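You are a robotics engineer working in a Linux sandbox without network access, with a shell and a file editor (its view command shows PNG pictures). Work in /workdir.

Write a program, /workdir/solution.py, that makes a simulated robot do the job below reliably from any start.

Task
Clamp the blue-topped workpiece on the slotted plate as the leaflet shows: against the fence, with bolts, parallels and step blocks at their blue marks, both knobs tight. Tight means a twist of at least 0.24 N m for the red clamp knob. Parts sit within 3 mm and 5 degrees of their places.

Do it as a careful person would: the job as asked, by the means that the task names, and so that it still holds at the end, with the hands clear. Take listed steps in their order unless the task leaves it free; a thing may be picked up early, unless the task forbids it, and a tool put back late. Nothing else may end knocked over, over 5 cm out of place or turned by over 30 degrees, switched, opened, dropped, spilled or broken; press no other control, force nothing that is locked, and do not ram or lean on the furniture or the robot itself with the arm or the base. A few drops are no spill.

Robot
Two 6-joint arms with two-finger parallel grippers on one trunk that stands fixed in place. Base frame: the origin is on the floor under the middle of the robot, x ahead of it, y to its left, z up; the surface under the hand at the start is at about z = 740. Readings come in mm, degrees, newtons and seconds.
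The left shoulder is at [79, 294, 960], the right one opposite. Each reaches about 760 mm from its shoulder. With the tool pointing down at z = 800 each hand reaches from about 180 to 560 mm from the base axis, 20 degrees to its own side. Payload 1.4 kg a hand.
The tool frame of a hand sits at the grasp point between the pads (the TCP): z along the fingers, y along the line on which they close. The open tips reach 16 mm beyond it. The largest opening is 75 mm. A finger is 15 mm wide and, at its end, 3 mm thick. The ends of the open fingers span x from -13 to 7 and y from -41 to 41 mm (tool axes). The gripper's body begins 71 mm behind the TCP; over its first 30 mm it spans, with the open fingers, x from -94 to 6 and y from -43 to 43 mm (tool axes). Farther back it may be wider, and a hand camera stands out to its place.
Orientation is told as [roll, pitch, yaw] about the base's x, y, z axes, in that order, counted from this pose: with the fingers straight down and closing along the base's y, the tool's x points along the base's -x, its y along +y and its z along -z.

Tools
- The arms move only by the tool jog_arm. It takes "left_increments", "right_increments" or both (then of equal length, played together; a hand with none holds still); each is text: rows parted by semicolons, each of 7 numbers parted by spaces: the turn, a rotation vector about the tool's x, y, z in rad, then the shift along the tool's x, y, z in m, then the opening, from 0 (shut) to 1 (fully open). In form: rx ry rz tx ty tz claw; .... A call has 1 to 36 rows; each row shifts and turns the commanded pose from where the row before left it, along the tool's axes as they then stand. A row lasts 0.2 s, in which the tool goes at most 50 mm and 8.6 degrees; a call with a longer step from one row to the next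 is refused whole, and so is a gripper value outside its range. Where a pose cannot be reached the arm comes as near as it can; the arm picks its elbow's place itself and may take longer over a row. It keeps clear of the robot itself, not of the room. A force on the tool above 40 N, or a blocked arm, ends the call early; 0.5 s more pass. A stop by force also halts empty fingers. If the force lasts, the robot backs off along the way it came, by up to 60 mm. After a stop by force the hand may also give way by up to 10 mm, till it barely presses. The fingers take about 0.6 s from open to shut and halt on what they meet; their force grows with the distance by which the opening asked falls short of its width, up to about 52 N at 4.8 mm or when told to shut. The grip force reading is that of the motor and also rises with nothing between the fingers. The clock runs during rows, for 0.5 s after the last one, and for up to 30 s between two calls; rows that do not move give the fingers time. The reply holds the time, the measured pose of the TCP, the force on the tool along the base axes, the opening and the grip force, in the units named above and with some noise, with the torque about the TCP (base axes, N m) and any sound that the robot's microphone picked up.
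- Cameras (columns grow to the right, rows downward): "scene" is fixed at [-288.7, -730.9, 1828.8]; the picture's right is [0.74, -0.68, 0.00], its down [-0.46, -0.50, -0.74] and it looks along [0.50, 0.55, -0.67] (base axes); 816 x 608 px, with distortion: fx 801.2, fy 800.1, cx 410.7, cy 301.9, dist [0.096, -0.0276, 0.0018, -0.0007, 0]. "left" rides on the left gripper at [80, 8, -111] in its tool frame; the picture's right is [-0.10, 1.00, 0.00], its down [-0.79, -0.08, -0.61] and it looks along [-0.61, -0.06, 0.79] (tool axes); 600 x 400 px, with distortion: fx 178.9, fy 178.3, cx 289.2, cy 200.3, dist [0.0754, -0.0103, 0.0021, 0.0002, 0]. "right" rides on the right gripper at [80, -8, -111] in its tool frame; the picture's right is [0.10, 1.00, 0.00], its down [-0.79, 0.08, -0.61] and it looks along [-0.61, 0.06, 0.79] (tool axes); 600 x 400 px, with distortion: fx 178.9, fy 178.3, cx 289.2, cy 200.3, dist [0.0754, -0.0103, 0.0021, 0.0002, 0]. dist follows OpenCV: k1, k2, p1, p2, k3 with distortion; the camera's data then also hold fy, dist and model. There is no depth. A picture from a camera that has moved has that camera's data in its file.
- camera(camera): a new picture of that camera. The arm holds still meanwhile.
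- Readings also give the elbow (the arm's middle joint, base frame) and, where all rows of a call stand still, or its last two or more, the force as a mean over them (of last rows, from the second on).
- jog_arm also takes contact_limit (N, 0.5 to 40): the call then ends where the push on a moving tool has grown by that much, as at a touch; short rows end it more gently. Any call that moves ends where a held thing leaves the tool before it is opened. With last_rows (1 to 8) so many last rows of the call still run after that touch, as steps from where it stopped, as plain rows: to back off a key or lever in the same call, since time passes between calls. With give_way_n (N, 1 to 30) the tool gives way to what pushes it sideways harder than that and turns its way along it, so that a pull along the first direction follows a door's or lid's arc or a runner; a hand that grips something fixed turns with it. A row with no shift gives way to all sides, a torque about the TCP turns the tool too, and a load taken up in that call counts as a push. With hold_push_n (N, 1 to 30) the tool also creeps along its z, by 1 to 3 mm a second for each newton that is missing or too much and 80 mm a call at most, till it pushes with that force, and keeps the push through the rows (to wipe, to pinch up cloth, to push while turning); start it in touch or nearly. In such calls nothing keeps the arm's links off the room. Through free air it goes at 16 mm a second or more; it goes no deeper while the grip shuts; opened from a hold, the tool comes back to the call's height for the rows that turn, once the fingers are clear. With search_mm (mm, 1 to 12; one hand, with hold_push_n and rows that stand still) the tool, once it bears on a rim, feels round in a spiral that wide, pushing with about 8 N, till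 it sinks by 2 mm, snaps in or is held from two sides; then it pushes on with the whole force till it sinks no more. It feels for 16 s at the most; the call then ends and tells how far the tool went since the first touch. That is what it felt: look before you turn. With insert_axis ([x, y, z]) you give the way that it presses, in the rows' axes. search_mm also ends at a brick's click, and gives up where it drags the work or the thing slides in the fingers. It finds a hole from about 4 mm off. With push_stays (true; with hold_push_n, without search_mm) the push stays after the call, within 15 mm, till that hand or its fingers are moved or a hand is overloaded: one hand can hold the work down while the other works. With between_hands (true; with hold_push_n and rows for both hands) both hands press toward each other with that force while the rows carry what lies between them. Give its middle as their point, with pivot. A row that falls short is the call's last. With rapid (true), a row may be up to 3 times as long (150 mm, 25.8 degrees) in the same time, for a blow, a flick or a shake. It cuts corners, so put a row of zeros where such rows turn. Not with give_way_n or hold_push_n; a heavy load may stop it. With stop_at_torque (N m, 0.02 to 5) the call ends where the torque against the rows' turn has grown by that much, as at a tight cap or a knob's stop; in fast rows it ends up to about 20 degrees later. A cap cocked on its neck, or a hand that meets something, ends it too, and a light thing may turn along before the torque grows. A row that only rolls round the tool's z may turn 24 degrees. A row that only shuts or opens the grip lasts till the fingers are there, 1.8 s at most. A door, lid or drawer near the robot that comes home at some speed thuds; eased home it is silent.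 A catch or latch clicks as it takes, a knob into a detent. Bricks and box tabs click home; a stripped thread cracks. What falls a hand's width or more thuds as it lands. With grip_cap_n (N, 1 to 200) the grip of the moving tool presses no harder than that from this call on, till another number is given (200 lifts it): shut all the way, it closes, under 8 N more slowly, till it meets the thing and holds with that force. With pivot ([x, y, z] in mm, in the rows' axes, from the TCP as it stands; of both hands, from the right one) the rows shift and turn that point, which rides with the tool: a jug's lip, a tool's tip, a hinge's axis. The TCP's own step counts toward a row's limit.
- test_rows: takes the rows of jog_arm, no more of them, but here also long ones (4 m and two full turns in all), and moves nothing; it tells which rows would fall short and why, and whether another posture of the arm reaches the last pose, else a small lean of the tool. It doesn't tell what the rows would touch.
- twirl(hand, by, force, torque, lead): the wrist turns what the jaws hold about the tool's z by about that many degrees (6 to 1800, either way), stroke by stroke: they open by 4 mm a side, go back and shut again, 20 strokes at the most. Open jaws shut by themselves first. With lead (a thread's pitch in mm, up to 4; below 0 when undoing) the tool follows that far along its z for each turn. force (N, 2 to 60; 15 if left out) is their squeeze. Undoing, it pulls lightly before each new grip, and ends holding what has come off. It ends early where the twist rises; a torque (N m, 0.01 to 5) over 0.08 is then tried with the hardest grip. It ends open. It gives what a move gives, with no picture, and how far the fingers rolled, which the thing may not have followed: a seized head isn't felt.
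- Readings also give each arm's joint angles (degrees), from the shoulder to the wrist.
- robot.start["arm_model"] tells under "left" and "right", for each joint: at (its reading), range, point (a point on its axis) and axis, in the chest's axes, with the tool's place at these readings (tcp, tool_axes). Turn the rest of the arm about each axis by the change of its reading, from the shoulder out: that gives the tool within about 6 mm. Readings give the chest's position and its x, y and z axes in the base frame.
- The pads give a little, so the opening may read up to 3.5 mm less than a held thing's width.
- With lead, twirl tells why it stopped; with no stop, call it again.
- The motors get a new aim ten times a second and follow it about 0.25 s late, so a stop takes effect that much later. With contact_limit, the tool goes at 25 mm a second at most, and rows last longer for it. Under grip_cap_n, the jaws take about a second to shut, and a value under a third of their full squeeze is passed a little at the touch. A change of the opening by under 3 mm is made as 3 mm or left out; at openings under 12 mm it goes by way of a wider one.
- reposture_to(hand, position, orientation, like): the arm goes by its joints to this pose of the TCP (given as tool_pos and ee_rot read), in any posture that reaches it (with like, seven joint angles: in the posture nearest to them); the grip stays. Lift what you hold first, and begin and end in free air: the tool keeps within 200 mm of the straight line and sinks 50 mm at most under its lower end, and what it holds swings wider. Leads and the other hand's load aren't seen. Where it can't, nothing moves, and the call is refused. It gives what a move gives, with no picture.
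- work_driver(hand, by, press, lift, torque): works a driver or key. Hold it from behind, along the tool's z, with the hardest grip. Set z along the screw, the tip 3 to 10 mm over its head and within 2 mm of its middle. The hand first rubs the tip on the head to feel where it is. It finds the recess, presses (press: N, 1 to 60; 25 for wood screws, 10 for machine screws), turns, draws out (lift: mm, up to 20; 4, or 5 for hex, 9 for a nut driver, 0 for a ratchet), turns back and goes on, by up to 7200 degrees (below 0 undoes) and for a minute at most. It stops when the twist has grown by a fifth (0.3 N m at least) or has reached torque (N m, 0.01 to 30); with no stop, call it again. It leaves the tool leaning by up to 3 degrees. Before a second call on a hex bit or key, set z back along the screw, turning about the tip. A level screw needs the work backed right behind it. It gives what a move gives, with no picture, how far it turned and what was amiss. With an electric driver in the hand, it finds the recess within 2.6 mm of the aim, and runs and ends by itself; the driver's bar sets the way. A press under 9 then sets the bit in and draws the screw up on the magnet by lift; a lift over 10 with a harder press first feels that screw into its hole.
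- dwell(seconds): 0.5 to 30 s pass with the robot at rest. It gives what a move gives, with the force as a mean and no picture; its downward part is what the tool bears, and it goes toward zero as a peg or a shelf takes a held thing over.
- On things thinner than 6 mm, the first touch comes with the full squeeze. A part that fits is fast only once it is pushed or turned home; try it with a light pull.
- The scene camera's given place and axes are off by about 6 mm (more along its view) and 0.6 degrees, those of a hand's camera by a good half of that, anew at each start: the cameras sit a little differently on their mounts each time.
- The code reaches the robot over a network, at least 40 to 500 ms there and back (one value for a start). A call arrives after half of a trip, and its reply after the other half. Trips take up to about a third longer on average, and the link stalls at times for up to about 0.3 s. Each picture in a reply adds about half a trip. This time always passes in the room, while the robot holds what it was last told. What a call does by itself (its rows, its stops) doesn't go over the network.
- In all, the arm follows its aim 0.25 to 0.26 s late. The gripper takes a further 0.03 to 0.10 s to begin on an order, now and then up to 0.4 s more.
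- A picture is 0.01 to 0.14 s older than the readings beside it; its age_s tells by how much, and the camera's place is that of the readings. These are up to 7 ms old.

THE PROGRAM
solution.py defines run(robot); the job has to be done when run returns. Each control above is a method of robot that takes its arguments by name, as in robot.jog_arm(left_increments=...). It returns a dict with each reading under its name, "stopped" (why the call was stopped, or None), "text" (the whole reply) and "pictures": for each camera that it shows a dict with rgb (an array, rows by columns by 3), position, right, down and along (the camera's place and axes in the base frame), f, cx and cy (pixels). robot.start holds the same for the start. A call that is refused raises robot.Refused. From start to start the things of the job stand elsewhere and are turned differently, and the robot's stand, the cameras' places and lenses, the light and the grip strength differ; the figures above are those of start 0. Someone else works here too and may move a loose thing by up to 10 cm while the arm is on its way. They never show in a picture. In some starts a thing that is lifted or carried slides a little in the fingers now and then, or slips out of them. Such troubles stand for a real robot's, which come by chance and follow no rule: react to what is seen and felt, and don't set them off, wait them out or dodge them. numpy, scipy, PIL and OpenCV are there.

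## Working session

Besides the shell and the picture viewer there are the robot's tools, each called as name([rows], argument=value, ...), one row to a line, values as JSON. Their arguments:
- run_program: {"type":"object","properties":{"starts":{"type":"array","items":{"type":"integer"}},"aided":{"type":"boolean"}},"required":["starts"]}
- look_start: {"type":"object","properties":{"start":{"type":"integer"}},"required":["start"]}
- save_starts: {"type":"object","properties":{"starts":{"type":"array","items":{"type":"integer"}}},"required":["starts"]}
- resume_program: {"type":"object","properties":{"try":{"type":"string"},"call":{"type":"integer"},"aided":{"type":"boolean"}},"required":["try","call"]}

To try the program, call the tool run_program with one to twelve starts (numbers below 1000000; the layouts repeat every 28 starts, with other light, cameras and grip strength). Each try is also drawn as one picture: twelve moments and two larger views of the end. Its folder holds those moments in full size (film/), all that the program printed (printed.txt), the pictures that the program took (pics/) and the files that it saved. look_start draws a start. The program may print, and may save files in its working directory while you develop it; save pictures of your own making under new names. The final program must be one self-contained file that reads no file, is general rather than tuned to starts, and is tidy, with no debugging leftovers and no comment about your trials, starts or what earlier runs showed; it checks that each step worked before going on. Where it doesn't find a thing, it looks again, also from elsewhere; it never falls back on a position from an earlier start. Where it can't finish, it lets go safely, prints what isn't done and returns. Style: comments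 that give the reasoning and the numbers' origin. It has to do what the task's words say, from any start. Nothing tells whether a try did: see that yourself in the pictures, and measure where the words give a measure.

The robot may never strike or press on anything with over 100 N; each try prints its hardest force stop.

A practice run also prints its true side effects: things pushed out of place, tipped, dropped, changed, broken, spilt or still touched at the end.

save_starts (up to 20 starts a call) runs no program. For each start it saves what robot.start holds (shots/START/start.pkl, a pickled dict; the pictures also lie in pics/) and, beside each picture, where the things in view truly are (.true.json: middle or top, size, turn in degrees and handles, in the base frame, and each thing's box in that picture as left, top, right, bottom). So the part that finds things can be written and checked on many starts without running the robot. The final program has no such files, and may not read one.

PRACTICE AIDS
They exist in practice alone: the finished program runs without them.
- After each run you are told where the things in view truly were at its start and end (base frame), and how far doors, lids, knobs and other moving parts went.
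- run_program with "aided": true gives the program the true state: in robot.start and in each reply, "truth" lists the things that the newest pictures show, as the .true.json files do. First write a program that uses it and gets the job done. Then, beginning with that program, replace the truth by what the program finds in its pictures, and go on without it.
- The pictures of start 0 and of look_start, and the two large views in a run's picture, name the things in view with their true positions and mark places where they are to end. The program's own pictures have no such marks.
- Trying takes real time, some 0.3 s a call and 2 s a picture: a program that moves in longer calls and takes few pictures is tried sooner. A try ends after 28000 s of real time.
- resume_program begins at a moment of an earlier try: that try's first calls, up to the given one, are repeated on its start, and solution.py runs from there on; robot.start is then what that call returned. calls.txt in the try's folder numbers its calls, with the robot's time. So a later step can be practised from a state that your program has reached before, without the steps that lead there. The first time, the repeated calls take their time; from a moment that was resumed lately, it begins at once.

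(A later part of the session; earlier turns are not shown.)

```bash
cd /workdir && cat src/10_* src/20_* src/30_* src/35_*
```

```text
import contextlib
import functools

import cv2
import numpy as np
from scipy.spatial import ConvexHull
from scipy.spatial.transform import Rotation

# ---------------------------------------------------------------- rigid motions
# A pose is a 4 x 4 matrix; lengths are in mm and angles in degrees throughout.

X, Y, Z = 0, 1, 2


def shift(x=0.0, y=0.0, z=0.0):
    pose = np.eye(4)
    pose[:3, 3] = x, y, z
    return pose


def turn(axis, degrees):
    """Rotation about a coordinate axis; an array of angles gives an array of poses."""
    a = np.radians(degrees)
    pose = np.zeros(np.shape(a) + (4, 4)) + np.eye(4)
    i, j = (axis + 1) % 3, (axis + 2) % 3
    pose[..., i, i] = pose[..., j, j] = np.cos(a)
    pose[..., j, i], pose[..., i, j] = np.sin(a), -np.sin(a)
    return pose


def about(point, motion):
    """A motion carried out about a point rather than about the origin."""
    return shift(*point) @ motion @ shift(*-np.asarray(point))


def twist(step):
    """The pose of a shift (first three numbers) and a rotation vector (last three)."""
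    pose = shift(*step[:3])
    pose[:3, :3] = cv2.Rodrigues(np.radians(np.array(step[3:], float)))[0]
    return pose


def untwist(pose):
    angles = Rotation.from_matrix(pose[..., :3, :3]).as_rotvec(degrees=True)
    return np.concatenate([pose[..., :3, 3], angles], -1)


def raised(pose, height):
    """The pose moved up; an array of heights gives an array of poses."""
    return pose + np.multiply.outer(height, shift(z=1) - np.eye(4))


def heading_of(pose):
    return np.degrees(np.arctan2(pose[Y, X], pose[X, X]))


inv = np.linalg.inv
norm = np.linalg.norm


def apply(pose, points):
    return points @ np.swapaxes(pose[..., :3, :3], -1, -2) + pose[..., None, :3, 3]


def unit(vectors):
    return vectors / (norm(vectors, axis=-1, keepdims=True) + 1e-12)


def grid(*axes):
    """All combinations of the given values, one to a row."""
    return np.stack(np.meshgrid(*axes, indexing="ij"), -1).reshape(-1, len(axes)).astype(float)


# ---------------------------------------------------------------- arm kinematics
# Link lengths and joint ranges are those of robot.start["arm_model"]. `side` is +1 for the
# left arm and -1 for its mirror image, the right one. The third of the seven joints in the
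# readings is a dummy and is left out.

SHOULDER = np.array([60.0, 300.0, 960.0])
UPPER_ARM, FOREARM, ELBOW_OFFSET, SHOULDER_OFFSET = 264.0, 245.0, 60.0, 20.0
WRIST, HAND, TCP_OFFSET = 73.9, 166.4, 44.0
JOINT_MIN = np.array([-148.0, -88.0, 15.0, -88.0, 2.0, -118.0])
JOINT_MAX = np.array([173.0, 118.0, 175.0, 88.0, 178.0, 118.0])
FINGERS_DOWN = turn(Y, 180)


def forward(q, side):
    """The tool's pose in the base frame for the joint angles q[..., 6]."""
    return (shift(*SHOULDER * [1, side, 1]) @ turn(Z, -side * q[..., 0]) @ shift(SHOULDER_OFFSET)
            @ turn(Y, q[..., 1]) @ shift(z=UPPER_ARM)
            @ turn(Y, q[..., 2]) @ shift(-ELBOW_OFFSET, 0, FOREARM)
            @ turn(Y, q[..., 3]) @ shift(z=WRIST)
            @ turn(X, -side * (q[..., 4] - 90)) @ turn(Z, -side * q[..., 5])
            @ shift(TCP_OFFSET, 0, HAND))


def backward(pose, side):
    """Joint angles (elbow up) for tool poses; NaN where the arm is too short."""
    wrist = (pose @ [-TCP_OFFSET, 0, -HAND, 1])[..., :3] - SHOULDER * [1, side, 1]
    azimuth = np.degrees(np.arctan2(wrist[..., 1], wrist[..., 0]))
    m = turn(Z, -azimuth) @ pose
    pitch = np.arctan2(m[..., 0, 2], m[..., 2, 2]) % (2 * np.pi)
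    out = np.hypot(wrist[..., 0], wrist[..., 1]) - SHOULDER_OFFSET - WRIST * np.sin(pitch)
    up = wrist[..., 2] - WRIST * np.cos(pitch)
    lower = np.hypot(FOREARM, ELBOW_OFFSET)
    cos = (out ** 2 + up ** 2 - UPPER_ARM ** 2 - lower ** 2) / (2 * UPPER_ARM * lower)
    bend = np.arccos(np.where(abs(cos) <= 1, cos, np.nan))
    lift = np.arctan2(out, up) - np.arctan2(lower * np.sin(bend), UPPER_ARM + lower * cos)
    elbow = bend + np.arctan2(ELBOW_OFFSET, FOREARM)
    rest = np.degrees([lift, elbow, pitch - lift - elbow,
                       np.pi / 2 + side * np.arcsin(m[..., 1, 2].clip(-1, 1)),
                       -side * np.arctan2(m[..., 1, 0], m[..., 1, 1])])
    return np.stack([-side * azimuth, *rest], -1)


def joint_room(q):
    """Degrees to the nearest joint limit; negative where the pose is out of reach."""
    return np.nan_to_num(np.minimum(q - JOINT_MIN, JOINT_MAX - q).min(-1), nan=-99.0)


def jacobian(function, x, step=1e-3):
    """Derivative of a pose by the numbers x, as twists in the pose's own axes."""
    home = inv(function(x))
    return untwist(np.array([home @ function(x + e) for e in np.eye(len(x)) * step])).T / step


# ---------------------------------------------------------------- shapes

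def box(x0, x1, y0, y1, z0, z1):
    return grid([x0, x1], [y0, y1], [z0, z1])


def circle(radius, z, x=0.0, y=0.0, sides=20):
    """Corners of a level polygon, counter-clockwise."""
    a = np.arange(sides) * 2 * np.pi / sides
    return np.c_[x + radius * np.cos(a), y + radius * np.sin(a), np.full(sides, z)]


def rod(radius, z0, z1, x=0.0, y=0.0, sides=20):
    return np.vstack([circle(radius, z, x, y, sides) for z in (z0, z1)])


def along(a, b, spacing):
    """Evenly spread points between a and b, without the ends."""
    count = max(1, round(norm(b - a) / spacing))
    return a + (b - a) * (np.arange(count)[:, None] + 0.5) / count


class Marks:
    """Points along lines that show in a picture, with each line's direction.

    `tint` is the colour by which the left side of a line outshines its right side (zero: any
    difference will do); where `stroke` is set, it is that of a drawn line over its ground.
    """

    def __init__(self, spacing=3.0):
        self.spacing = spacing
        self.rows = np.zeros((0, 10))

    def add(self, corners, tint=(0, 0, 0), stroke=False, closed=False):
        corners = np.array(corners, float)
        corners = np.pad(corners, ((0, 0), (0, 3 - corners.shape[1])))
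        ends = np.roll(corners, -1, 0) if closed else corners[1:]
        for a, b in zip(corners, ends):
            rows = [[*point, *unit(b - a), *tint, stroke] for point in along(a, b, self.spacing)]
            self.rows = np.vstack([self.rows, rows])
        return self

    def edges(self, eye):
        return self.rows, np.ones(len(self.rows), bool)


class Solid:
    """A union of convex pieces, each given by its corners."""

    def __init__(self, *pieces, marks=None):
        self.pieces = pieces
        self.corners = np.vstack(pieces)
        self.middle = (self.corners.min(0) + self.corners.max(0)) / 2
        self.radius = norm(self.corners - self.middle, axis=1).max()
        self.marks = (marks or Marks()).rows
        hulls = [ConvexHull(piece) for piece in pieces]
        faces = [np.unique(hull.equations.round(5), axis=0) for hull in hulls]
        most = max(len(f) for f in faces)
        self.planes = np.array([np.resize(f, (most, 4)) for f in faces])
        self.creases = self.exposed_creases(hulls)

    def exposed_creases(self, hulls):
        """Rows of point, direction and both face normals, for creases on the union's outside."""
        rows = []
        for hull in hulls:
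            for i, neighbours in enumerate(hull.neighbors):
                for j in neighbours[neighbours > i]:
                    n1, n2 = hull.equations[[i, j], :3]
                    if n1 @ n2 < 0.999:
                        a, b = hull.points[np.intersect1d(*hull.simplices[[i, j]])]
                        rows += [[*p, *unit(b - a), *n1, *n2] for p in along(a, b, 2.0)]
        rows = np.array(rows)
        points, n1, n2 = rows[:, :3], rows[:, 6:9], rows[:, 9:]
        exposed = [self.distance(points + 0.3 * unit(a - b) + 0.1 * a) > 0.02
                   for a, b in ((n1, n2), (n2, n1))]
        return rows[exposed[0] & exposed[1]]

    def lowest(self, pose):
        return apply(pose, self.corners)[:, Z].min()

    def plane_distances(self, points):
        """Indexed by piece, plane and point."""
        planes = self.planes.astype(np.float32)
        return planes[..., :3] @ points.T.astype(np.float32) + planes[..., 3:]

    def distance(self, points):
        """Roughly how far points lie outside (negative: inside)."""
        return self.plane_distances(points).max(1).min(0)

    def hides(self, points, eye):
        """Which points have this solid between themselves and the eye."""
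        near, far = self.plane_distances(points), self.plane_distances(eye[None])
        with np.errstate(divide="ignore", invalid="ignore"):
            cross = near / (near - far)
        enter = np.where(near > 0, np.where(far < near, cross, 2), 0).max(1)
        leave = np.where((near <= 0) & (far > 0), cross, 1).min(1)
        return (enter < leave).any(0)

    def edges(self, eye):
        """The edge points that face the eye (rows as in Marks), and which of them are sure to
        show: the outline and the marks."""
        points, n1, n2 = self.creases[:, :3], self.creases[:, 6:9], self.creases[:, 9:]
        front1, front2 = (((eye - points) * n).sum(1) > 0 for n in (n1, n2))
        outline = front1 != front2
        keep = outline | (front1 & ((n1 * n2).sum(1) < 0.75))
        rows = np.vstack([np.pad(self.creases[keep, :6], ((0, 0), (0, 4))), self.marks])
        outline = np.r_[outline[keep], np.ones(len(self.marks), bool)]
        lifted = np.vstack([points[keep] + 0.15 * unit(n1 + n2)[keep],
                            self.marks[:, :3] + 0.3 * unit(eye - self.marks[:, :3])])
        seen = ~self.hides(lifted, eye)
        return rows[seen], outline[seen]

    def skin(self, spacing):
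        """Points on all faces, about `spacing` apart."""
        points = []
        for piece in self.pieces:
            for a, b, c in piece[ConvexHull(piece).simplices]:
                count = int(max(norm(b - a), norm(c - a), norm(c - b)) / spacing) + 2
                w = grid(*[np.linspace(0, 1, count)] * 2)
                w = w[w.sum(1) < 1.001]
                points.append(a + w @ [b - a, c - a])
        points = np.vstack(points)
        points = points[np.argsort(-norm(points - self.middle, axis=1))]
        return points[np.unique((points / spacing).round(), axis=0, return_index=True)[1]]


# ---------------------------------------------------------------- the hand
# Tool frame. The finger's outline was triangulated from the hand camera at several openings;
# the body's box is the one in the robot's description, with 4 mm to spare.

MAX_OPENING = 75.0
FINGER_FRONT, FINGER_TIP, FINGER_END = 6.4, 16.0, -7.0
CAMERA_MOUNT = {1: twist([80.3, 7.9, -110.85, -28.46, -31.33, 91.74]),
                -1: twist([80.3, -7.9, -110.85, -30.54, -27.70, 81.10])}


def finger_solid(margin):
    """The finger on the +y side, with its pad in the plane y = 0."""
    sections = [box(back - margin, FINGER_FRONT + margin, 0, thickness + margin, z, z)
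                for z, back, thickness in ((FINGER_TIP + margin, FINGER_END, 2.6), (8, -11, 3.9),
                                           (-12, -29.5, 7.5), (-72, -88, 32))]
    return Solid(*[np.vstack(pair) for pair in zip(sections, sections[1:])])


def finger_marks(opening):
    """The fingers' outline as the hand's camera sees it."""
    front = FINGER_FRONT
    lines = ([(front, 3.13, 12), (front, 7.47, -12.2), (front, 16.64, -34), (front, 24.05, -52)],
             [(-10.9, 0, 8), (-17.1, 0, 1), (-34, 1.2, -17)],
             [(front, 0.2, 14.6), (front, 2.1, 14.6)])
    marks = Marks(1.2)
    for line in lines:
        for side in (1, -1):
            marks.add((np.array(line) + [0, opening / 2, 0]) * [1, side, 1])
    return marks


FINGER_SHADOW = finger_solid(1.2)
MIRROR = np.diag([1.0, -1, 1, 1])
BODY = Solid(box(-98, 10, -52, 52, -105, -58), rod(38, -250, -105, x=-TCP_OFFSET, sides=12))


# Points that stand for the hand in collision checks. The camera is a 22 mm cube on a stalk.
FINGER_SKIN = np.vstack([(skin := finger_solid(0).skin(2.5))[skin[:, 2] > -8],
                         (skin := finger_solid(0).skin(4.5))[skin[:, 2] <= -8]])
BODY_SKIN = np.vstack([
    Solid(box(-94, 6, -44, 44, -92, -64)).skin(12), grid([-94, -80], np.linspace(-44, 44, 9), [-51]),
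    *[apply(mount, grid([-11, 0, 11], [-11, 0, 11], [-24, -13, -2])) for mount in CAMERA_MOUNT.values()],
    along(np.array([80, 0, -116]), np.array([-14, 0, -116]), 10),
    circle(75, -190, x=-TCP_OFFSET, sides=12)])
# The few that come nearest to the table as the hand tilts, each with its headroom.
HAND_OUTLINE = np.array([(FINGER_FRONT, 0, FINGER_TIP + 0.5, 1), (FINGER_END, 0, FINGER_TIP + 0.5, 1),
                         (106, 0, -120, 1), (-96, 0, -50, 1)])
# Balls (x, y, z, radius) that the robot keeps off its own body; they were mapped with test_rows.
GUARD_BALLS = np.array([(x, side * y, z, radius) for side in (1, -1) for x, y, z, radius in (
    (0, 40, 10, 27), (-10, 40, -10, 46), (-20, 40, -50, 64), (-90, 40, -80, 46), (85, 0, -130, 42))])


def hand_blockers(tool, opening):
    return [(FINGER_SHADOW, tool @ shift(y=opening / 2)), (BODY, tool),
            (FINGER_SHADOW, tool @ MIRROR @ shift(y=opening / 2))]


# ---------------------------------------------------------------- the plate
# The plate's frame is the world frame: origin in the middle of its top, x away from the robot,
# y to the left along the slots. All sizes were measured in close pictures.

TABLE, TABLE_FRONT, TABLE_LEFT, TABLE_RIGHT = -30.0, -195.0, 335.0, -480.0
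SLOT_HALF, SLOT_PITCH, LAND_END = 4.8, 48.0, 102.0
RIM_X, RIM_Y, RIM_WIDTH = 62.0, 134.0, 8.0
BOLT_Y, FENCE_X, PIN_Y, PARALLEL_Y = 43.0, 32.0, 18.0, 20.0
SLOT_FLOOR = -13.5


def plate_marks():
    metal, rim, blue_line, blue_fill = (0, 1, 0), (0, 0, 1), (-0.5, -0.5, 1), (-0.5, -0.5, 1)
    s, p, e, x, y, w = SLOT_HALF, SLOT_PITCH, LAND_END, RIM_X, RIM_Y, RIM_WIDTH
    marks = Marks()
    for near, far in ((s, p - s), (s - p, -s)):
        marks.add([(near, -e), (far, -e), (far, e), (near, e)], metal, closed=True)
    half = [(p + s, e), (p + s, -e), (x, -e), (x, -y), (-x, -y), (-x, -e)]
    marks.add(half + [(-a, -b) for a, b in half], metal, closed=True)
    marks.add(np.array([(-1, -1), (1, -1), (1, 1), (-1, 1)]) * (x + w, y + w), rim, closed=True)
    for end in (1, -1):
        marks.add(circle(4.1, 0, FENCE_X, end * PIN_Y, 12)[::-1], metal, closed=True)
        marks.add([(-7.5, end * BOLT_Y), (-17, end * BOLT_Y + 4), (-17, end * BOLT_Y - 4)],
                  blue_fill, closed=True)
        a, b = end * (PARALLEL_Y - 6.5), end * (PARALLEL_Y + 6.5)
        strokes = [[(s + 1, a), (24, a), (24, b), (s + 1, b)]]
        strokes += [[(-s - 1, k), (s + 1 - p, k)] for k in (a, b)]
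        strokes += [np.array([(s + 1, 53.6), (14, 53.6), (14, e - 2)]) * (k, end) for k in (1, -1)]
        for stroke in strokes:
            marks.add(stroke, blue_line, stroke=True)
    return marks


PLATE_MARKS = plate_marks()


# ---------------------------------------------------------------- colours
# Pictures are compared with the table's brown: `red` and `blue` are the logarithms of these
# channels over the green one, `light` is that of green, and all three are zero on the table.
# Each paint tells from 0 to 1 how well a colour fits; the ramps lie between the measured
# colours of table and parts.

def log_colour(rgb):
    r, g, b = np.moveaxis(np.log(rgb + 4), -1, 0)
    return np.stack([r - g, b - g, g], -1)


def ramp(value, low, high):
    return ((value - low) / (high - low)).clip(0, 1)


def grey(red, blue, light):
    return ramp(blue - red, 0.12, 0.3) * ramp(blue, 0.7, 0.45) * ramp(red, -0.5, -0.38)


def black(red, blue, light):
    shade = ramp(light, -0.7, -1.0) * ramp(red, 0.3, 0.15) * ramp(red, -0.5, -0.38)
    return np.maximum(grey(red, blue, light) * ramp(light, 0.3, -0.1), shade)


def steel(red, blue, light):
    return grey(red, blue, light) * ramp(light, -0.25, 0.05)


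def bright_steel(red, blue, light):
    return steel(red, blue, light) * ramp(blue - red, 0.24, 0.36)


def blue_or_steel(red, blue, light):
    return np.maximum(ramp(blue, 0.35, 0.6), 0.7 * steel(red, blue, light))


def knob_red(red, blue, light):
    return ramp(red, 0.2, 0.45)


def fence_green(red, blue, light):
    return ramp(red, -0.3, -0.42) * ramp(blue, 0.4, 0.25)


def not_table(red, blue, light):
    return ramp(np.hypot(red, blue) + ramp(abs(light), 0.8, 1.2), 0.14, 0.24)


# ---------------------------------------------------------------- the parts
# A part's frame has its origin in the middle of its foot and z up, as it is built in.
# All sizes were measured in close pictures.

def turns(count):
    return turn(Z, np.arange(count) * 360 / count)


class Pinch:
    """Two opposite faces: `frame` lies midway with y across them, `faces` are (x0, x1, z0, z1)."""

    def __init__(self, frame, width, *faces):
        self.frame, self.width, self.faces = frame, width, np.array(faces, float)


class Kind:
    """What all parts of one sort share.

    `symmetry` lists the poses that leave it the same and `rests` its other stable attitudes.
    `painted` are the pieces that show in its `paint`; bare steel mirrors the table in its
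    sides, so where none are given only the face that lies uppermost counts. `shiny` are bright
    pieces that tell its ends apart.
    """

    def __init__(self, name, solid, paint, painted, symmetry, rests, pinches, shiny=()):
        self.name, self.solid, self.paint, self.painted = name, solid, paint, painted
        self.symmetry, self.pinches, self.shiny = symmetry, pinches, shiny
        self.round = len(symmetry) >= 8  # its turn about its own axis does not matter
        self.skin = solid.skin(4)
        self.rests = [self.set_down(rest) for rest in [np.eye(4)] + rests]

    def set_down(self, attitude):
        """The attitude with its lowest point at z = 0 and its middle over the origin."""
        x, y, _ = apply(attitude, self.solid.middle[None])[0]
        return shift(-x, -y, -self.solid.lowest(attitude)) @ attitude

    def levelled(self, pose):
        """The pose turned about its middle into the nearest stable attitude, and by what angle."""
        ups = (np.array(self.rests)[:, None] @ self.symmetry)[..., Z, :3].reshape(-1, 3)
        up = ups[(ups @ pose[Z, :3]).argmax()]
        angle = np.degrees(np.arccos(min(up @ pose[Z, :3], 1)))
        tilt = twist(np.r_[0, 0, 0, angle * unit(np.cross(up, pose[Z, :3]))])
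        return pose @ about(self.solid.middle, tilt), angle

    def patch(self, pose):
        if self.painted:
            return self.painted
        height = apply(pose, self.solid.corners)[:, 2]
        return [self.solid.corners[height > np.median(height)]]

    def middle(self, pose):
        return (pose @ np.r_[self.solid.middle, 1])[..., :3]

    def gap(self, pose, other):
        """The least twist, about the part's middle, from `pose` to `other` or its equals."""
        centre = shift(*self.solid.middle)
        gaps = untwist(inv(pose @ centre) @ other @ self.symmetry @ centre)
        return gaps[norm(gaps, axis=1).argmin()] * [1, 1, 1, 1, 1, not self.round]

    def matches(self, pose, others):
        """How many of the other poses are much the same as `pose`."""
        return sum(norm(self.gap(pose, other)) < 8 for other in others)


class Thing:
    def __init__(self, kind, pose=None):
        self.kind, self.pose = kind, pose  # no pose: it is not found, or it is in a hand
        self.goal = None  # where it is to be built in, once that is settled
        self.last_known = None  # its pose when the fingers were last at it
        self.not_at = []  # the poses at which it has been missed

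    @property
    def middle(self):
        return self.kind.middle(self.pose)

    def near_goal(self):
        return (self.pose is not None and self.goal is not None
                and norm((self.middle - self.kind.middle(self.goal))[:2]) < 15)

    def error(self):
        """How far it is off its goal, in mm or in twice as many degrees."""
        gap = self.kind.gap(self.pose, self.goal)
        return max(norm(gap[:3]), norm(gap[3:]) / 2)

    def nearly_placed(self):
        """Whether it stands on the right support, the right way round, and just needs shifting."""
        return self.near_goal() and self.error() < 8 and abs(self.middle - self.kind.middle(self.goal))[Z] < 2.5

    def overlaps(self, other):
        """Whether another part, as it was sighted, would reach well into this one."""
        depth = self.kind.solid.distance(apply(inv(self.pose) @ other.pose, other.kind.skin))
        return (depth < -2).mean() > 0.04 or norm(self.middle - other.middle) < 9


ACROSS_X, ACROSS_Y, ACROSS_Z = turn(Z, 90), np.eye(4), turn(X, 90)
WHITE = np.array([0.33, 0.33, 0.33])


def workpiece():
    marks = Marks().add(circle(1, 20, sides=4) @ [[29.2, 24.2, 0], [-29.2, 24.2, 0], [0, 0, 1]],
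                        (-0.5, -0.5, 1), closed=True)
    for line in ([(-27, 0, 20), (27, 0, 20)], [(0, -22, 20), (0, 22, 20)]):
        marks.add(line, (0.5, 0.5, 0), stroke=True)
    return Kind("workpiece", Solid(box(-30, 30, -25, 25, 0, 20), marks=marks), blue_or_steel, None,
                turns(2), [turn(X, 90), turn(Y, 90), turn(X, 180)],
                [Pinch(ACROSS_Y, 50, (-30, 30, 0, 20)), Pinch(ACROSS_X, 60, (-25, 25, 0, 20)),
                 Pinch(shift(z=10) @ ACROSS_Z, 20, (-30, 30, -25, 25))])


def parallel():
    over = shift(z=16) @ turn(X, 180)
    return Kind("parallel", Solid(box(-5, 5, -35, 35, 0, 16)), steel, None,
                np.vstack([turns(2), turns(2) @ over]), [turn(Y, 90), turn(X, 90)],
                [Pinch(ACROSS_X, 10, (-35, 35, 0, 16)), Pinch(ACROSS_Y, 70, (-5, 5, 0, 16)),
                 Pinch(shift(z=8) @ ACROSS_Z, 16, (-5, 5, -35, 35))])


def step_block():
    steps = [(9 * i - 22.5, 22.5, 9 * i, 9 * i + 9) for i in range(5)]
    slabs = [box(x0, x1, -12.5, 12.5, z0, z1) for x0, x1, z0, z1 in steps]
    lengthwise = [Pinch(shift((x0 + x1) / 2) @ ACROSS_X, x1 - x0, (-12.5, 12.5, z0, z1))
                  for x0, x1, z0, z1 in steps[2:]]
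    # Lying on its back, the block has the same shape as standing.
    on_back = shift(z=22.5) @ twist(np.r_[0, 0, 0, unit(np.array([1, 0, -1])) * 180]) @ shift(z=-22.5)
    return Kind("step block", Solid(*slabs), black, slabs, np.array([np.eye(4), on_back]),
                [turn(X, 90), turn(Y, -135)], [Pinch(ACROSS_Y, 25, *steps), *lengthwise])


def strap():
    nose = np.vstack([box(-35, -21, -12, 12, 0, 5), box(-27, -21, -12, 12, 10, 10)])
    pieces = [nose, box(5, 35, -12, 12, 0, 10), box(-21, 5, 4.75, 12, 0, 10),
              box(-21, 5, -12, -4.75, 0, 10)]
    return Kind("strap", Solid(*pieces), black, pieces, turns(1),
                [turn(X, 180), turn(X, 90), turn(X, -90), turn(Y, 90)],
                [Pinch(ACROSS_Y, 24, (-30, 35, 0, 10)), Pinch(ACROSS_X, 70, (-12, 12, 0, 5)),
                 Pinch(shift(z=5) @ ACROSS_Z, 10, (5, 35, -12, 12))])


def fence():
    body = box(-28, 28, -7, 7, 10, 38)
    pins = [np.vstack([circle(2.6, 0, x, sides=12), rod(3.9, 1.5, 10, x, sides=12)])
            for x in (-PIN_Y, PIN_Y)]
    return Kind("fence", Solid(body, *pins), fence_green, [body], turns(2),
                [turn(X, 90), turn(Y, 90), turn(X, 180)],
                [Pinch(ACROSS_Y, 14, (-28, 28, 10, 38)), Pinch(ACROSS_X, 56, (-7, 7, 10, 38))], pins)


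def bolt():
    head = box(-11, 11, -8.5, 8.5, 0, 5.5)
    shank = np.vstack([rod(4, 5.5, 77, sides=12), circle(3, 78, sides=12)])
    thread = Marks(1.5).add(circle(4.1, 48, sides=12), WHITE, closed=True)
    return Kind("bolt", Solid(head, shank, marks=thread), black, [head, rod(4, 5.5, 48)], turns(2),
                [turn(X, 93.6), turn(Y, 95.6)],
                [Pinch(frame, 8, (-3, 3, 15, 72)) for frame in turns(8)[:4]], [rod(4, 48, 78)])


def washer():
    hole = Marks(1.5).add(circle(4.5, 4), closed=True).add(circle(4.5, 0), closed=True)
    over = shift(z=4) @ turn(X, 180)
    return Kind("washer", Solid(rod(11, 0, 4, sides=24), marks=hole), bright_steel, None,
                np.vstack([turns(24), turns(24) @ over]), [], [Pinch(ACROSS_Y, 22, (-4, 4, 0, 4))])


def knob():
    half = np.array([(16, 0.6), (15.1, 2.2), (12.9, 5.35)])
    outline = np.vstack([half * signs for signs in grid([1, -1], [1, -1])])
    pair = np.vstack([np.c_[outline * scale, np.full(len(outline), z)]
                      for scale, z in ((1, 8), (1, 18.5), (0.91, 20))])
    lobes = list(apply(turns(8)[:4], pair))
    marks = Marks(1.5).add(circle(7, 20), (0, 0.5, 0.5), closed=True)
    marks.add(circle(4, 20), -WHITE, closed=True).add(circle(4, 0), WHITE, closed=True)
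    flat = turn(Z, 22.5)
    return Kind("knob", Solid(*lobes, rod(9, 0, 8), marks=marks), knob_red, lobes, turns(8),
                [turn(X, 180), turn(X, 90) @ flat, turn(X, 49) @ flat],
                [Pinch(flat, 29.8, (-6, 6, 8, 18.5)), Pinch(ACROSS_Y, 31.5, (-5, 5, 8, 18.5))])


def bearing_cap():
    """Another job's part, which is easily taken for the fence."""
    body, holes = box(-28, 28, -8.5, 8.5, 0, 12), Marks(1.5)
    for x in (-20, 20):
        holes.add(circle(3, 12, x, sides=12), -WHITE, closed=True)
    return Kind("bearing cap", Solid(body, marks=holes), fence_green, [body], turns(2), [], [])


WORKPIECE, PARALLEL, BLOCK, STRAP = workpiece(), parallel(), step_block(), strap()
FENCE, BOLT, WASHER, KNOB, CAP = fence(), bolt(), washer(), knob(), bearing_cap()


# ---------------------------------------------------------------- fixtures

def kit_board():
    """The wooden board with sockets for the bolts, sleeves, and pegs for the washers."""
    pieces = [box(-150, 150, -62, 62, 0, 8)]
    for side in (1, -1):
        for wall in (box(-13.3, -9.3, -16, 16, 8, 20), box(-9.3, 9.3, -16, -12, 8, 20)):
            pieces += list(apply(shift(110, 34 * side) @ turns(2), wall))
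        pieces += [rod(8.5, 8, 20, 35, 18 * side, 8), rod(7, 8, 17, -40, 34 * side, 8)]
    return Solid(*pieces)


def slotted_plate():
    half = [box(-70, 70, RIM_Y, 142, SLOT_FLOOR, 0), box(RIM_X, 70, -RIM_Y, RIM_Y, SLOT_FLOOR, 0),
            box(SLOT_HALF, RIM_X, -LAND_END, LAND_END, SLOT_FLOOR, 0),
            box(-17, 17, 142, 172, TABLE, -10)]  # the last is the tab that holds it to the table
    return Solid(box(-70, 70, -142, 142, TABLE, SLOT_FLOOR),
                 *[piece for original in half for piece in apply(turns(2), original)])


BOARD = kit_board()
BOARD_PLACES = {BOLT: [shift(110, y, 8) @ turn(Z, 90) for y in (34, -34)],
                WASHER: [shift(-40, y, 17) for y in (34, -34)]}
# The leaflet leans back by 30 degrees on a wedge; it is given 6 mm to spare.
LEAFLET = Solid(np.vstack([box(-6, 175, -224, 224, 0, 0), box(150, 175, -224, 224, 275, 275)]))
# Until the bench is surveyed, the hands keep out of the room in which the leaflet may stand,
# and above the bolts, which are the tallest parts.
LEAFLET_ZONE = Solid(LEAFLET.corners * [1, 1.3, 1] + [175, -20, TABLE])
TALL_ZONE = Solid(box(TABLE_FRONT, 330, TABLE_RIGHT, TABLE_LEFT, TABLE, TABLE + 86))
BEAM = Solid(box(-150, 152, -410, 410, 780, 862))  # it carries the arms; base frame
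PLATE = slotted_plate()
```

```bash
cd /workdir && cat src/40_* src/45_* src/60_*
```

```text
# ---------------------------------------------------------------- pictures and edge fitting

class View:
    """A picture with its camera's pose and the solids (with poses) that may block its sight."""

    def __init__(self, picture, pose, blockers=(), brown=0):
        self.rgb = picture["rgb"].astype(np.float32)
        self.brown = brown  # the table's log_colour for this camera
        self.focal = np.array([picture["f"], picture["fy"]])
        self.centre = np.array([picture["cx"], picture["cy"]])
        self.distortion = np.array(picture["dist"], float)
        self.pose = pose
        self.blockers = list(blockers)

    @property
    def eye(self):
        return self.pose[:3, 3]

    def project(self, points):
        local = (points - self.eye) @ self.pose[:3, :3]
        x, y = np.moveaxis(local[..., :2] / np.maximum(local[..., 2:], 1e-3), -1, 0)
        k1, k2, p1, p2, _ = self.distortion
        # The lens polynomial folds back far outside the picture, so it is cut off there.
        r2 = np.minimum(x * x + y * y, 5)
        gain = 1 + k1 * r2 + k2 * r2 * r2
        bent = [x * gain + 2 * p1 * x * y + p2 * (r2 + 2 * x * x),
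                y * gain + 2 * p2 * x * y + p1 * (r2 + 2 * y * y)]
        pixels = np.stack(bent, -1) * self.focal + self.centre
        return np.where((r2 < 5)[..., None], pixels, -999.0)

    def colours(self, pixels):
        """Colours at a two-dimensional array of pixel positions."""
        return cv2.remap(self.rgb, pixels.astype(np.float32), None, cv2.INTER_LINEAR,
                         borderMode=cv2.BORDER_REPLICATE)

    def painted(self, points, paint):
        colour = log_colour(self.colours(self.project(points))) - self.brown
        return paint(*np.moveaxis(colour, -1, 0)).astype(np.float32)

    def frames(self, pixels):
        return ((pixels > 4) & (pixels < np.array(self.rgb.shape[1::-1]) - 5)).all(-1)

    def sees(self, points, others=()):
        """Which points lie inside the picture with nothing in front of them."""
        seen = self.frames(self.project(points))
        rays = unit(points - self.eye)
        for solid, pose in self.blockers + list(others):
            middle = apply(pose, solid.middle[None])[0] - self.eye
            close = seen & (middle @ middle - (rays @ middle) ** 2 < solid.radius ** 2)
            if close.any():
                back = inv(pose)
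                seen[close] = ~solid.hides(apply(back, points[close]), apply(back, self.eye[None])[0])
        return seen


class Profiles:
    """Edge strength across each visible edge point of a shape, within `reach` pixels."""

    STEP = 0.5

    def __init__(self, views, shape, pose, reach, others):
        self.offsets = np.arange(-reach, reach + 0.01, self.STEP)
        parts = [(np.zeros((0, len(self.offsets))), np.zeros((0, 6)), np.zeros(0, bool))]
        parts += filter(None, (self.sample(view, shape, pose, others) for view in views))
        self.strength, self.slope, self.outline = (np.concatenate(p) for p in zip(*parts))

    def sample(self, view, shape, pose, others):
        rows, outline = shape.edges(apply(inv(pose), view.eye[None])[0])
        points = apply(pose, rows[:, :3])
        seen = view.sees(points, others)
        rows, outline, points = rows[seen], outline[seen], points[seen]
        if not len(rows):
            return None
        pixels = view.project(points)
        tangent = unit(view.project(points + 0.1 * rows[:, 3:6] @ pose[:3, :3].T) - pixels)
        normal = tangent[:, ::-1] * [-1, 1]
        moved = [view.project(apply(pose @ twist(e), rows[:, :3])) for e in np.eye(6) * 0.01]
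        slope = ((np.array(moved) - pixels) * normal).sum(-1).T / 0.01
        wider = np.arange(-4, len(self.offsets) + 4) * self.STEP + self.offsets[0]
        line = pixels[:, None] + normal[:, None] * wider[:, None]
        c = sum(view.colours(line + aside * tangent[:, None]) for aside in (-0.9, 0, 0.9)) / 3
        step = (c[:, 2:-6] + c[:, 3:-5] - c[:, 5:-3] - c[:, 6:-2]) / 2
        ridge = 2 * c[:, 4:-4] - c[:, :-8] - c[:, 8:]
        tint, stroke = rows[:, None, 6:9], rows[:, 9, None, None] > 0
        tinted = (np.where(stroke, ridge, step) * tint).sum(-1)
        strength = np.where(tint.any(-1), tinted, norm(step, axis=-1) / 1.5)
        # Whatever a typical place along the profiles shows is grain, not edge.
        strength = np.maximum(strength - np.percentile(abs(strength), 40), 0)
        return strength, slope, outline

    def best_step(self, basis, mean, rng):
        """The step (in units of `basis`) that lays the most edge points on edges.

        Random trials, drawn ever closer round the best ones, avoid the nearest wrong edge.
        """
        some = rng.permutation(len(self.slope))[:250]
        score = self.strength[some] / (self.strength[some] + 15)
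        slope, spread = self.slope[some] @ basis / self.STEP, np.eye(basis.shape[1])
        centre, count = mean.copy(), len(self.offsets)
        for blur in (3.0, 2.0, 1.2, 0.7):
            soft = cv2.GaussianBlur(score, (0, 1), blur)
            trials = centre + rng.standard_normal((1200, len(mean))) @ spread
            trials[0] = 0
            at = (trials @ slope.T + count / 2).astype(int).clip(0, count - 1)
            value = soft[np.arange(len(some)), at].mean(1) - 0.003 * ((trials - mean) ** 2).sum(1)
            elite = trials[np.argsort(-value)[:25]]
            centre = elite[:8].mean(0)
            spread = np.linalg.cholesky(np.cov(elite.T) + 1e-6 * np.eye(len(mean))).T
        return centre

    def peaks(self):
        """For each point the offset of the best edge near it, and a weight from 0 to 1."""
        s = self.strength
        crest = (s[:, 1:-1] >= s[:, :-2]) & (s[:, 1:-1] > s[:, 2:])
        merit = crest * np.sqrt(s[:, 1:-1]) * np.exp(-0.25 * self.offsets[1:-1] ** 2)
        best, rows = merit.argmax(1) + 1, np.arange(len(s))
        before, top, after = (s[rows, best + k] for k in (-1, 0, 1))
        within = 0.5 * (before - after) / np.minimum(before - 2 * top + after, -1e-3)
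        weight = crest[rows, best - 1] * ((top - 3) / 15).clip(0, 1)
        return self.offsets[best] + self.STEP * within.clip(-1, 1), weight


class Fit:
    """The pose at which a shape's edges lie on those of the pictures.

    The columns of `basis` are the one-sigma twists by which the guess may be off. `support` is
    the share of the outline that found an edge, `count` the number of outline points in sight
    and `information` the inverse covariance of the result.
    """

    EDGE_NOISE = 0.8  # px; far above the scatter of a point, as neighbours err together

    def __init__(self, views, shape, guess, basis, others=()):
        self.pose, self.support, self.count = guess, 0.0, 0
        self.information = np.zeros((6, 6))
        step = np.zeros(basis.shape[1])
        rng = np.random.default_rng(0)
        found = Profiles(views, shape, guess, 2, others)
        if len(found.slope) < 8:
            return
        reach = np.percentile(norm(found.slope @ basis, axis=1), 80)
        while reach > 1.0:
            found = Profiles(views, shape, self.pose, min(round(2.5 * reach) + 2, 40), others)
            if len(found.slope) < 8:
                return
            share = reach / np.percentile(norm(found.slope @ basis, axis=1), 80)
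            step += share * found.best_step(basis * share, np.zeros(len(step)), rng)
            self.pose, reach = guess @ twist(basis @ step), reach / 3
        for _ in range(3):
            found = Profiles(views, shape, self.pose, 3, others)
            if len(found.slope) < 8:
                return
            offset, weight = found.peaks()
            slope, change = found.slope @ basis, np.zeros(len(step))
            for scale in (1.5, 1.0, 0.6, 0.5):
                trust = weight / (1 + ((offset - slope @ change) / scale) ** 2) ** 2
                weighted = slope.T * trust / self.EDGE_NOISE ** 2
                change = np.linalg.solve(weighted @ slope + np.eye(len(step)),
                                         weighted @ offset - step)
            step += change
            self.pose = guess @ twist(basis @ step)
        hit = np.sqrt(weight) * np.exp(-((offset - slope @ change) / 0.8) ** 2)
        self.count = int(found.outline.sum())
        self.support = hit[found.outline].sum() / max(self.count, 8)
        self.information = (found.slope.T * trust) @ found.slope / self.EDGE_NOISE ** 2


# ---------------------------------------------------------------- finding things

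def level_grid(x, y, cell, height):
    x, y = np.meshgrid(np.arange(*x, cell), np.arange(*y, cell), indexing="ij")
    return np.stack([x, y, np.full(x.shape, height)], -1).astype(float)


def mosaic(views, points, paint, others=()):
    """Mean paint at a sheet of points, the nearer views weighing more, and the total weight."""
    total, weight = np.zeros((2,) + points.shape[:2], np.float32)
    for view in views:
        distance = norm(points - view.eye, axis=-1)
        near = distance[::2, ::2] < 480  # every other cell will do for what is hidden
        near[near] = view.sees(points[::2, ::2][near], others)
        near = cv2.resize(np.uint8(near), distance.shape[::-1], interpolation=cv2.INTER_NEAREST)
        share = near * (200 / distance) ** 2
        total += share * view.painted(points, paint)
        weight += share
    return total / np.maximum(weight, 1e-6), weight


def pattern_poses(image, points, pattern, headings):
    """For each heading the pose where a flat pattern(x, y) best fits the image; best first."""
    cell = points[1, 0, 0] - points[0, 0, 0]
    sheet = level_grid((-240, 241), (-240, 241), cell, 0)
    found = []
    for heading in headings:
        x, y, _ = np.moveaxis(apply(turn(Z, -heading), sheet), -1, 0)
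        match = cv2.filter2D(image, -1, pattern(x, y).astype(np.float32),
                             borderType=cv2.BORDER_CONSTANT)
        best = np.unravel_index(match.argmax(), match.shape)
        found.append((match[best], shift(*points[best]) @ turn(Z, heading)))
    return [pose for _, pose in sorted(found, key=lambda item: -item[0])]


def plate_guesses(view):
    """Likely poses of the plate, from its pattern of red slots and pockets in a bright frame."""
    def pattern(x, y):
        x, y = abs(x), abs(y)
        sunk = (y > LAND_END) | (x < SLOT_HALF) | (abs(x - SLOT_PITCH) < SLOT_HALF)
        return (2.5 * (sunk & (x < RIM_X) & (y < RIM_Y))
                - ((x < RIM_X + RIM_WIDTH) & (y < RIM_Y + RIM_WIDTH)))

    points = level_grid((-260, 300), (-400, 400), 2.5, 0)
    red, weight = mosaic([view], points, lambda red, blue, light: red)
    red = np.where(weight > 0, red - np.median(red[weight > 0]), 0).clip(-0.3, 0.3)
    return pattern_poses(red, points, pattern, range(-24, 25, 4))[:4]


def table_brown(views):
    """The table's colour in a camera, from the strip that runs round the plate."""
    points = level_grid((-160, 190), (-200, 300), 8, TABLE).reshape(-1, 3)
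    colours = [view.colours(view.project(points[view.sees(points, [(PLATE, np.eye(4))])])[None])[0]
               for view in views]
    return np.median(log_colour(np.vstack(colours)), 0)


def flat_doubt(pose, sideways, heading, height=0.5, lean=0.2):
    """A basis for Fit, for something that lies on a level surface."""
    return np.kron(np.eye(2), pose[:3, :3].T) * [sideways, sideways, height, lean, lean, heading]


def best_fit(views, shape, guesses, basis):
    fits = [Fit(views, shape, guess, basis) for guess in guesses]
    return max(fits, key=lambda fit: fit.support * min(fit.count, 300))


def pale_outline(views, height, margin, headings):
    """The pose of something paler than the table; margin(x, y) is the distance outside its edge."""
    def pattern(x, y):
        distance = margin(x, y)
        return -np.sign(distance) * (abs(distance) < 9)

    points = level_grid((TABLE_FRONT, 300), (TABLE_RIGHT, TABLE_LEFT), 3, height)
    light, weight = mosaic(views, points, lambda red, blue, light: light, [(PLATE, np.eye(4))])
    seen = (weight > 0).astype(np.float32)
    around = cv2.GaussianBlur(light, (0, 0), 4) / (cv2.GaussianBlur(seen, (0, 0), 4) + 1e-6)
    # Clipping lets a long faint edge count for more than a short glaring one.
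    return pattern_poses(seen * (light - around).clip(-0.08, 0.08), points, pattern, headings)[0]


def find_board(views):
    best = pale_outline(views, TABLE + 8, lambda x, y: np.maximum(abs(x) - 150, abs(y) - 62),
                        range(-90, 90, 3)) @ shift(z=-8)
    return best_fit(views, BOARD, best @ turns(2), flat_doubt(best, 3, 1.5))


def find_leaflet(views):
    """The leaflet's pose, from the foot of its 436 mm wide sheet."""
    return pale_outline(views, TABLE, lambda x, y: np.where(x < 15, np.maximum(-x, abs(y) - 218), 99),
                        range(-12, 13))


def stencil(pieces, size):
    """The cells that convex pieces (corners counted in cells from the middle) cover, and a band
    round them."""
    inside = np.zeros((size, size), np.uint8)
    for piece in pieces:
        corners = ((piece + size // 2) * 16).astype(np.int32)
        cv2.fillConvexPoly(inside, cv2.convexHull(corners), 1, shift=4)
    band = cv2.dilate(inside, np.ones((7, 7), np.uint8)) - inside
    return inside.astype(np.float32), band.astype(np.float32)


def template(inside, band):
    return inside / (inside.sum() + 1) - band / (band.sum() + 1)


class Window:
    """How much of a paint one view shows on a small screen that stands at `centre` and faces it."""

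    SIZE = 72

    def __init__(self, view, centre, half, paint, others):
        self.eye, self.centre, self.cell = view.eye, centre, 2 * half / self.SIZE
        self.ahead = unit(centre - view.eye)
        right = unit(np.cross(view.pose[:3, 1], self.ahead))
        self.axes = np.array([right, np.cross(self.ahead, right)])
        steps = (np.indices((self.SIZE,) * 2)[::-1].transpose(1, 2, 0) - self.SIZE // 2) * self.cell
        points = centre + steps @ self.axes
        # Only what is well in front of the screen can hide the part.
        nearer = points[::2, ::2].reshape(-1, 3)
        nearer = nearer + 0.4 * half * unit(view.eye - nearer)
        coarse = view.sees(nearer, others).reshape(self.SIZE // 2, -1)
        self.open = np.kron(coarse, np.ones((2, 2))).astype(np.float32)
        self.paint = view.painted(points, paint)

    def silhouette(self, pieces, pose):
        rays = [apply(pose, piece) - self.eye for piece in pieces]
        scale = norm(self.centre - self.eye) / self.cell
        return stencil([scale * r @ self.axes.T / (r @ self.ahead)[:, None] for r in rays], self.SIZE)

    def contrast(self, pieces, pose):
        """Paint inside the silhouette less paint around it, and the share that is in sight."""
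        inside, band = self.silhouette(pieces, pose)
        seen = [(area * self.open).sum() + 1 for area in (inside, band)]
        means = [(area * self.open * self.paint).sum() / n for area, n in zip((inside, band), seen)]
        return means[0] - means[1], (seen[0] - 1) / (inside.sum() + 1)

    def slide(self, pieces, pose):
        """The best contrast within 10 cells of the pose, and the pose moved there on its level."""
        image = np.pad(self.open * (self.paint - 0.3), 10)
        match = cv2.matchTemplate(image, template(*self.silhouette(pieces, pose)), cv2.TM_CCORR)
        _, score, _, best = cv2.minMaxLoc(match)
        ray = self.centre - self.eye + (np.array(best) - 10) * self.cell @ self.axes
        moved = self.eye + ray * (self.centre - self.eye)[2] / min(ray[2], -1) - self.centre
        return score, shift(*moved) @ pose


class Sighting:
    """A guess at a part's pose, refined and scored in the views that show it best."""

    def __init__(self, views, kind, guess, basis, others, odds=0.0):
        views = closest_views(views, kind.middle(guess), others)
        # The guess may be turned about the part's middle rather than about its foot.
        swing = np.cross(kind.solid.middle, np.radians(basis[3:]), axisb=0, axisc=0)
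        self.fit = Fit(views, kind.solid, guess, basis + np.vstack([swing, 0 * swing]), others)
        self.kind, self.pose, self.middle = kind, self.fit.pose, kind.middle(self.fit.pose)
        self.contrast = paint_contrast(views, kind.patch(self.pose), kind.paint, self.pose, others)
        if kind.shiny:
            self.contrast += 0.5 * paint_contrast(views, kind.shiny, bright_steel, self.pose, others)
        # Most parts stand upright, so other attitudes must be clearly better to win; most of all
        # one that leans with nothing known to lean on, or whose sides hardly show.
        if kind.levelled(self.pose)[1] > 6:
            gap = min(solid.distance(apply(inv(pose) @ self.pose, kind.skin)).min() for solid, pose in others)
            odds -= (0.1 if gap < 6 else 0.19) + 0.12 * (kind.painted is None)
        elif (self.pose @ kind.symmetry)[:, Z, Z].max() < 0.9:
            odds -= 0.08
        self.score = self.contrast + self.fit.support + odds


def closest_views(views, point, others, count=3):
    around = point + 8 * np.vstack([np.eye(3), -np.eye(2, 3)])
    ranked = sorted((norm(view.eye - point) / view.sees(around, others).mean().clip(1e-3), i)
                    for i, view in enumerate(views))
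    return [views[i] for cost, i in ranked[:count] if cost < min(600, 2.2 * ranked[0][0])]


def paint_contrast(views, patch, paint, pose, others):
    corners = apply(pose, np.vstack(patch))
    half = 1.2 * norm(corners - corners.mean(0), axis=1).max() + 6
    results = [Window(view, corners.mean(0), half, paint, others).contrast(patch, pose)
               for view in views]
    return sum(c * share for c, share in results) / max(sum(share for _, share in results), 0.6)


def paint_spots(views, paint, patch, attitudes, points, others, count):
    """Places on a sheet of points where the paint looks like the patch does from above."""
    image, weight = mosaic(views, points, paint, others)
    image = np.where(weight > 0, image, 0.3).astype(np.float32)
    cell = points[1, 0, 0] - points[0, 0, 0]
    outlines = [[apply(pose, piece)[:, 1::-1] / cell for piece in patch] for pose in attitudes]
    match = np.max([cv2.filter2D(image, -1, template(*stencil(o, 45))) for o in outlines], 0)
    # Tall parts smear when views are merged, so a plain blot of their size counts as well.
    width = np.ptp(np.vstack(outlines[0]), axis=0).min()
    match += cv2.GaussianBlur(image, (0, 0), width / 3) - cv2.GaussianBlur(image, (0, 0), 1.5 * width)
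    peak = (match >= cv2.dilate(match, np.ones((15, 15), np.uint8))) & (match > 0.2)
    peak &= cv2.erode(np.uint8(weight > 0), np.ones((3, 3), np.uint8)) > 0
    return points[peak][np.argsort(-match[peak])[:count]]


def pose_guesses(views, kind, ground, others, spots):
    """Poses on the sheet of points `ground` whose silhouettes fit the kind's paint; best first."""
    guesses = []
    for rest in kind.rests:
        patch = kind.patch(rest)
        offset = apply(rest, np.vstack(patch)).mean(0)
        alike = (rest @ kind.symmetry @ inv(rest))[:, 2, 2] > 0.99
        attitudes = turn(Z, np.arange(0, 360 / alike.sum(), 9)) @ shift(*-offset) @ rest
        sheet = ground + [0, 0, offset[2]]
        for spot in paint_spots(views, kind.paint, patch, attitudes, sheet, others, spots):
            for view in closest_views(views, spot, others, 1):
                window = Window(view, spot, 1.2 * kind.solid.radius + 8, kind.paint, others)
                slid = [window.slide(patch, pose) for pose in shift(*spot) @ attitudes]
                scores, poses = map(np.array, zip(*slid))
                scores *= (scores >= np.roll(scores, 1)) & (scores >= np.roll(scores, -1))
                for i in np.argsort(-scores)[:min(2, (scores > 0.25).sum())]:
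                    near = closest_views(views, kind.middle(poses[i]), others)
                    guesses.append((paint_contrast(near, patch, kind.paint, poses[i], others), poses[i]))
    return [pose for _, pose in sorted(guesses, key=lambda guess: -guess[0])]


def find(views, kind, ground, others, spots, expected=(), seats=()):
    """Sightings of parts of a kind, each at a place of its own; the best first.

    `expected` are poses from earlier sightings, `seats` those that a socket or peg prescribes.
    """
    guesses = [*expected, *pose_guesses(views, kind, ground, others, spots)[:6 + spots]]
    found = [Sighting(views, kind, pose, flat_doubt(pose, 2.5, 4, 2), others) for pose in guesses]
    for pose in [s.pose for s in sorted(found, key=lambda s: -s.score)[:4]]:
        # A part may also lean on something, or lie higher.
        free = Sighting(views, kind, pose, flat_doubt(pose, 3, 4, 4, 9), others)
        level, lean = kind.levelled(free.pose)
        found += [Sighting(views, kind, level, flat_doubt(level, 2, 2, 2), others)] + [free] * int(lean > 6)
        # A knob's silhouette hardly tells which way its lobes point.
        if kind is KNOB:
            found += [Sighting(views, kind, turned, flat_doubt(turned, 2.5, 4, 2), others)
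                      for turned in pose @ turn(Z, [-15, 15] if abs(pose[Z, Z]) > 0.99 else [22.5])]
    found += [Sighting(views, kind, pose, flat_doubt(pose, 1.5, 1, 1), others, 0.25) for pose in seats]
    apart = []
    for sighting in sorted(found, key=lambda sighting: -sighting.score):
        if all(norm(sighting.middle - other.middle) > 16 for other in apart):
            apart.append(sighting)
    return apart


# ---------------------------------------------------------------- the bench

class Relief:
    """Height map of the bench in 1 mm cells, to tell how much room a hand has.

    A hand that is above the map can also be lifted straight out.
    """

    CORNER, SIZE = np.array([-450, -600]), (850, 1250)
    MARGINS = np.array([0, 1, 2, 3, 5, 8, 12, 20])

    def __init__(self, solids, floor):
        height = np.full(self.SIZE, floor, np.float32)
        for solid, pose in solids:
            self.stamp(height, solid, pose)
        discs = [cv2.getStructuringElement(cv2.MORPH_ELLIPSE, (2 * m + 1,) * 2) if m < 6
                 else np.ones((int(1.7 * m) | 1,) * 2, np.uint8) for m in self.MARGINS]
        self.maps = np.stack([cv2.dilate(height, disc) for disc in discs], -1)

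    def stamp(self, height, solid, pose):
        for piece, planes in zip(solid.pieces, solid.planes):
            corners = apply(pose, piece)[:, :2] - self.CORNER
            low = np.floor(corners.min(0)).astype(int).clip(0, self.SIZE)
            high = np.ceil(corners.max(0) + 1).astype(int).clip(0, self.SIZE)
            x, y = np.ogrid[low[0]:high[0], low[1]:high[1]]
            top, bottom = np.inf, -np.inf
            for a, b, c, d in np.unique(planes, axis=0) @ inv(pose):
                level = a * (x + self.CORNER[0]) + b * (y + self.CORNER[1]) + d
                if c > -1e-4:
                    top = np.minimum(top, -level / max(c, 1e-4))
                else:
                    bottom = np.maximum(bottom, -level / c)
            cells = height[low[0]:high[0], low[1]:high[1]]
            np.maximum(cells, top, out=cells, where=top > bottom, casting="unsafe")

    def below(self, points):
        """The greatest height within each of the MARGINS round the points."""
        cells = np.rint(points[..., :2] - self.CORNER).astype(int).clip(0, np.subtract(self.SIZE, 1))
        return self.maps[cells[..., 0], cells[..., 1]]

    def room(self, points, headroom):
        """Sideways room (mm) of each set of points; -1 if one lacks `headroom` below it."""
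        above = points[..., 2:].astype(np.float32) - np.float32(headroom) > self.below(points)
        return np.r_[-1, self.MARGINS][above.all(-2).sum(-1)]

    def hand_room(self, tools, opening, headroom=1.0):
        """Sideways room of the whole hand at each pose. The body is modelled more coarsely
        than the fingers, so it is given 3 mm more below and 5 mm more all round."""
        room = self.room(apply(tools, BODY_SKIN), headroom + 3)
        room = np.where(room == self.MARGINS[-1], room, room - 5)
        opening = np.broadcast_to(opening, room.shape)
        for side in (1, -1):
            free = room >= 0
            finger = (FINGER_SKIN + opening[free, None, None] * [0, 0.5, 0]) * [1, side, 1]
            room[free] = np.minimum(room[free], self.room(apply(tools[free], finger), headroom))
        return room


class Bench:
    """What is known to lie where."""

    PARTS = {BOLT: 2, FENCE: 1, PARALLEL: 2, WORKPIECE: 1, BLOCK: 2, STRAP: 2, WASHER: 2, KNOB: 2}
    CELL = 2.5
    LITTER_TOP = TABLE + 24  # the other jobs' parts on this table are no higher

    def __init__(self):
        self.things = [Thing(kind) for kind, count in self.PARTS.items() for _ in range(count)]
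        self.begun = False
        self.fixtures = {PLATE: np.eye(4)}
        self.zones = {LEAFLET_ZONE: np.eye(4), TALL_ZONE: np.eye(4)}  # these bar hands, not sight
        self.table = level_grid((TABLE_FRONT, 330), (TABLE_RIGHT, TABLE_LEFT), self.CELL, TABLE)
        self.litter = np.zeros(self.table.shape[:2], bool)  # where things of no known kind lie

    def missing(self, kind=None):
        return [t for t in self.things if t.pose is None and kind in (None, t.kind)]

    def solids(self, but=()):
        return [*self.fixtures.items(),
                *[(t.kind.solid, t.pose) for t in self.things if t.pose is not None and t not in but]]

    def relief(self, but=(), floor=TABLE):
        return Relief([*self.solids(but), *self.zones.items()], floor)

    def ground(self, centre, half):
        """The part of the table within `half` of a point, raised where the board lies, and
        where the plate does once anything can have fallen on it."""
        first, last = self.cells(centre - half), self.cells(centre + half)
        points = self.table[first[0]:last[0] + 1, first[1]:last[1] + 1].copy()
        for solid, half_size, top in ((BOARD, (150, 62), TABLE + 8), (PLATE, (70, 142), 0)):
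            if solid in self.fixtures and (solid is BOARD or self.begun):
                local = apply(inv(self.fixtures[solid]), points)[..., :2]
                points[(abs(local) < half_size).all(-1), 2] = top
        return points

    def cells(self, points):
        cells = np.rint((points[..., :2] - self.table[0, 0, :2]) / self.CELL).astype(int)
        return cells.clip(0, np.subtract(self.litter.shape, 1))

    def in_litter(self, points):
        """For each set of points, how deep (mm) it may dip into things of no known kind."""
        i, j = np.moveaxis(self.cells(points), -1, 0)
        return (self.litter[i, j] * (self.LITTER_TOP - points[..., 2])).max(-1, initial=0)

    def chart(self, views):
        """Note where something unknown covers the table."""
        covered, _ = mosaic(views, self.table, not_table, self.solids())
        # A part hides some table in each view; only what is never bare has a footing there.
        litter = cv2.morphologyEx(np.uint8(covered > 0.75), cv2.MORPH_OPEN, np.ones((3, 3))) > 0
        near_known = Relief(self.solids(), TABLE).below(self.table)[..., 4] > TABLE + 1
        self.litter = litter & ~near_known

    def free_spots(self, kind, but):
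        """Points of the table where a part can be put down, and the free room round each."""
        taken = self.litter | (self.relief(but).below(self.table)[..., 0] > TABLE + 1)
        taken[:6] = taken[:, -6:] = True  # the table's front and left edges
        room = cv2.distanceTransform(np.uint8(~taken), cv2.DIST_L2, 5) * self.CELL
        spots, room = self.table[::4, ::4].reshape(-1, 3), room[::4, ::4].ravel()
        enough = room > kind.solid.radius + 4
        return spots[enough], room[enough]
```

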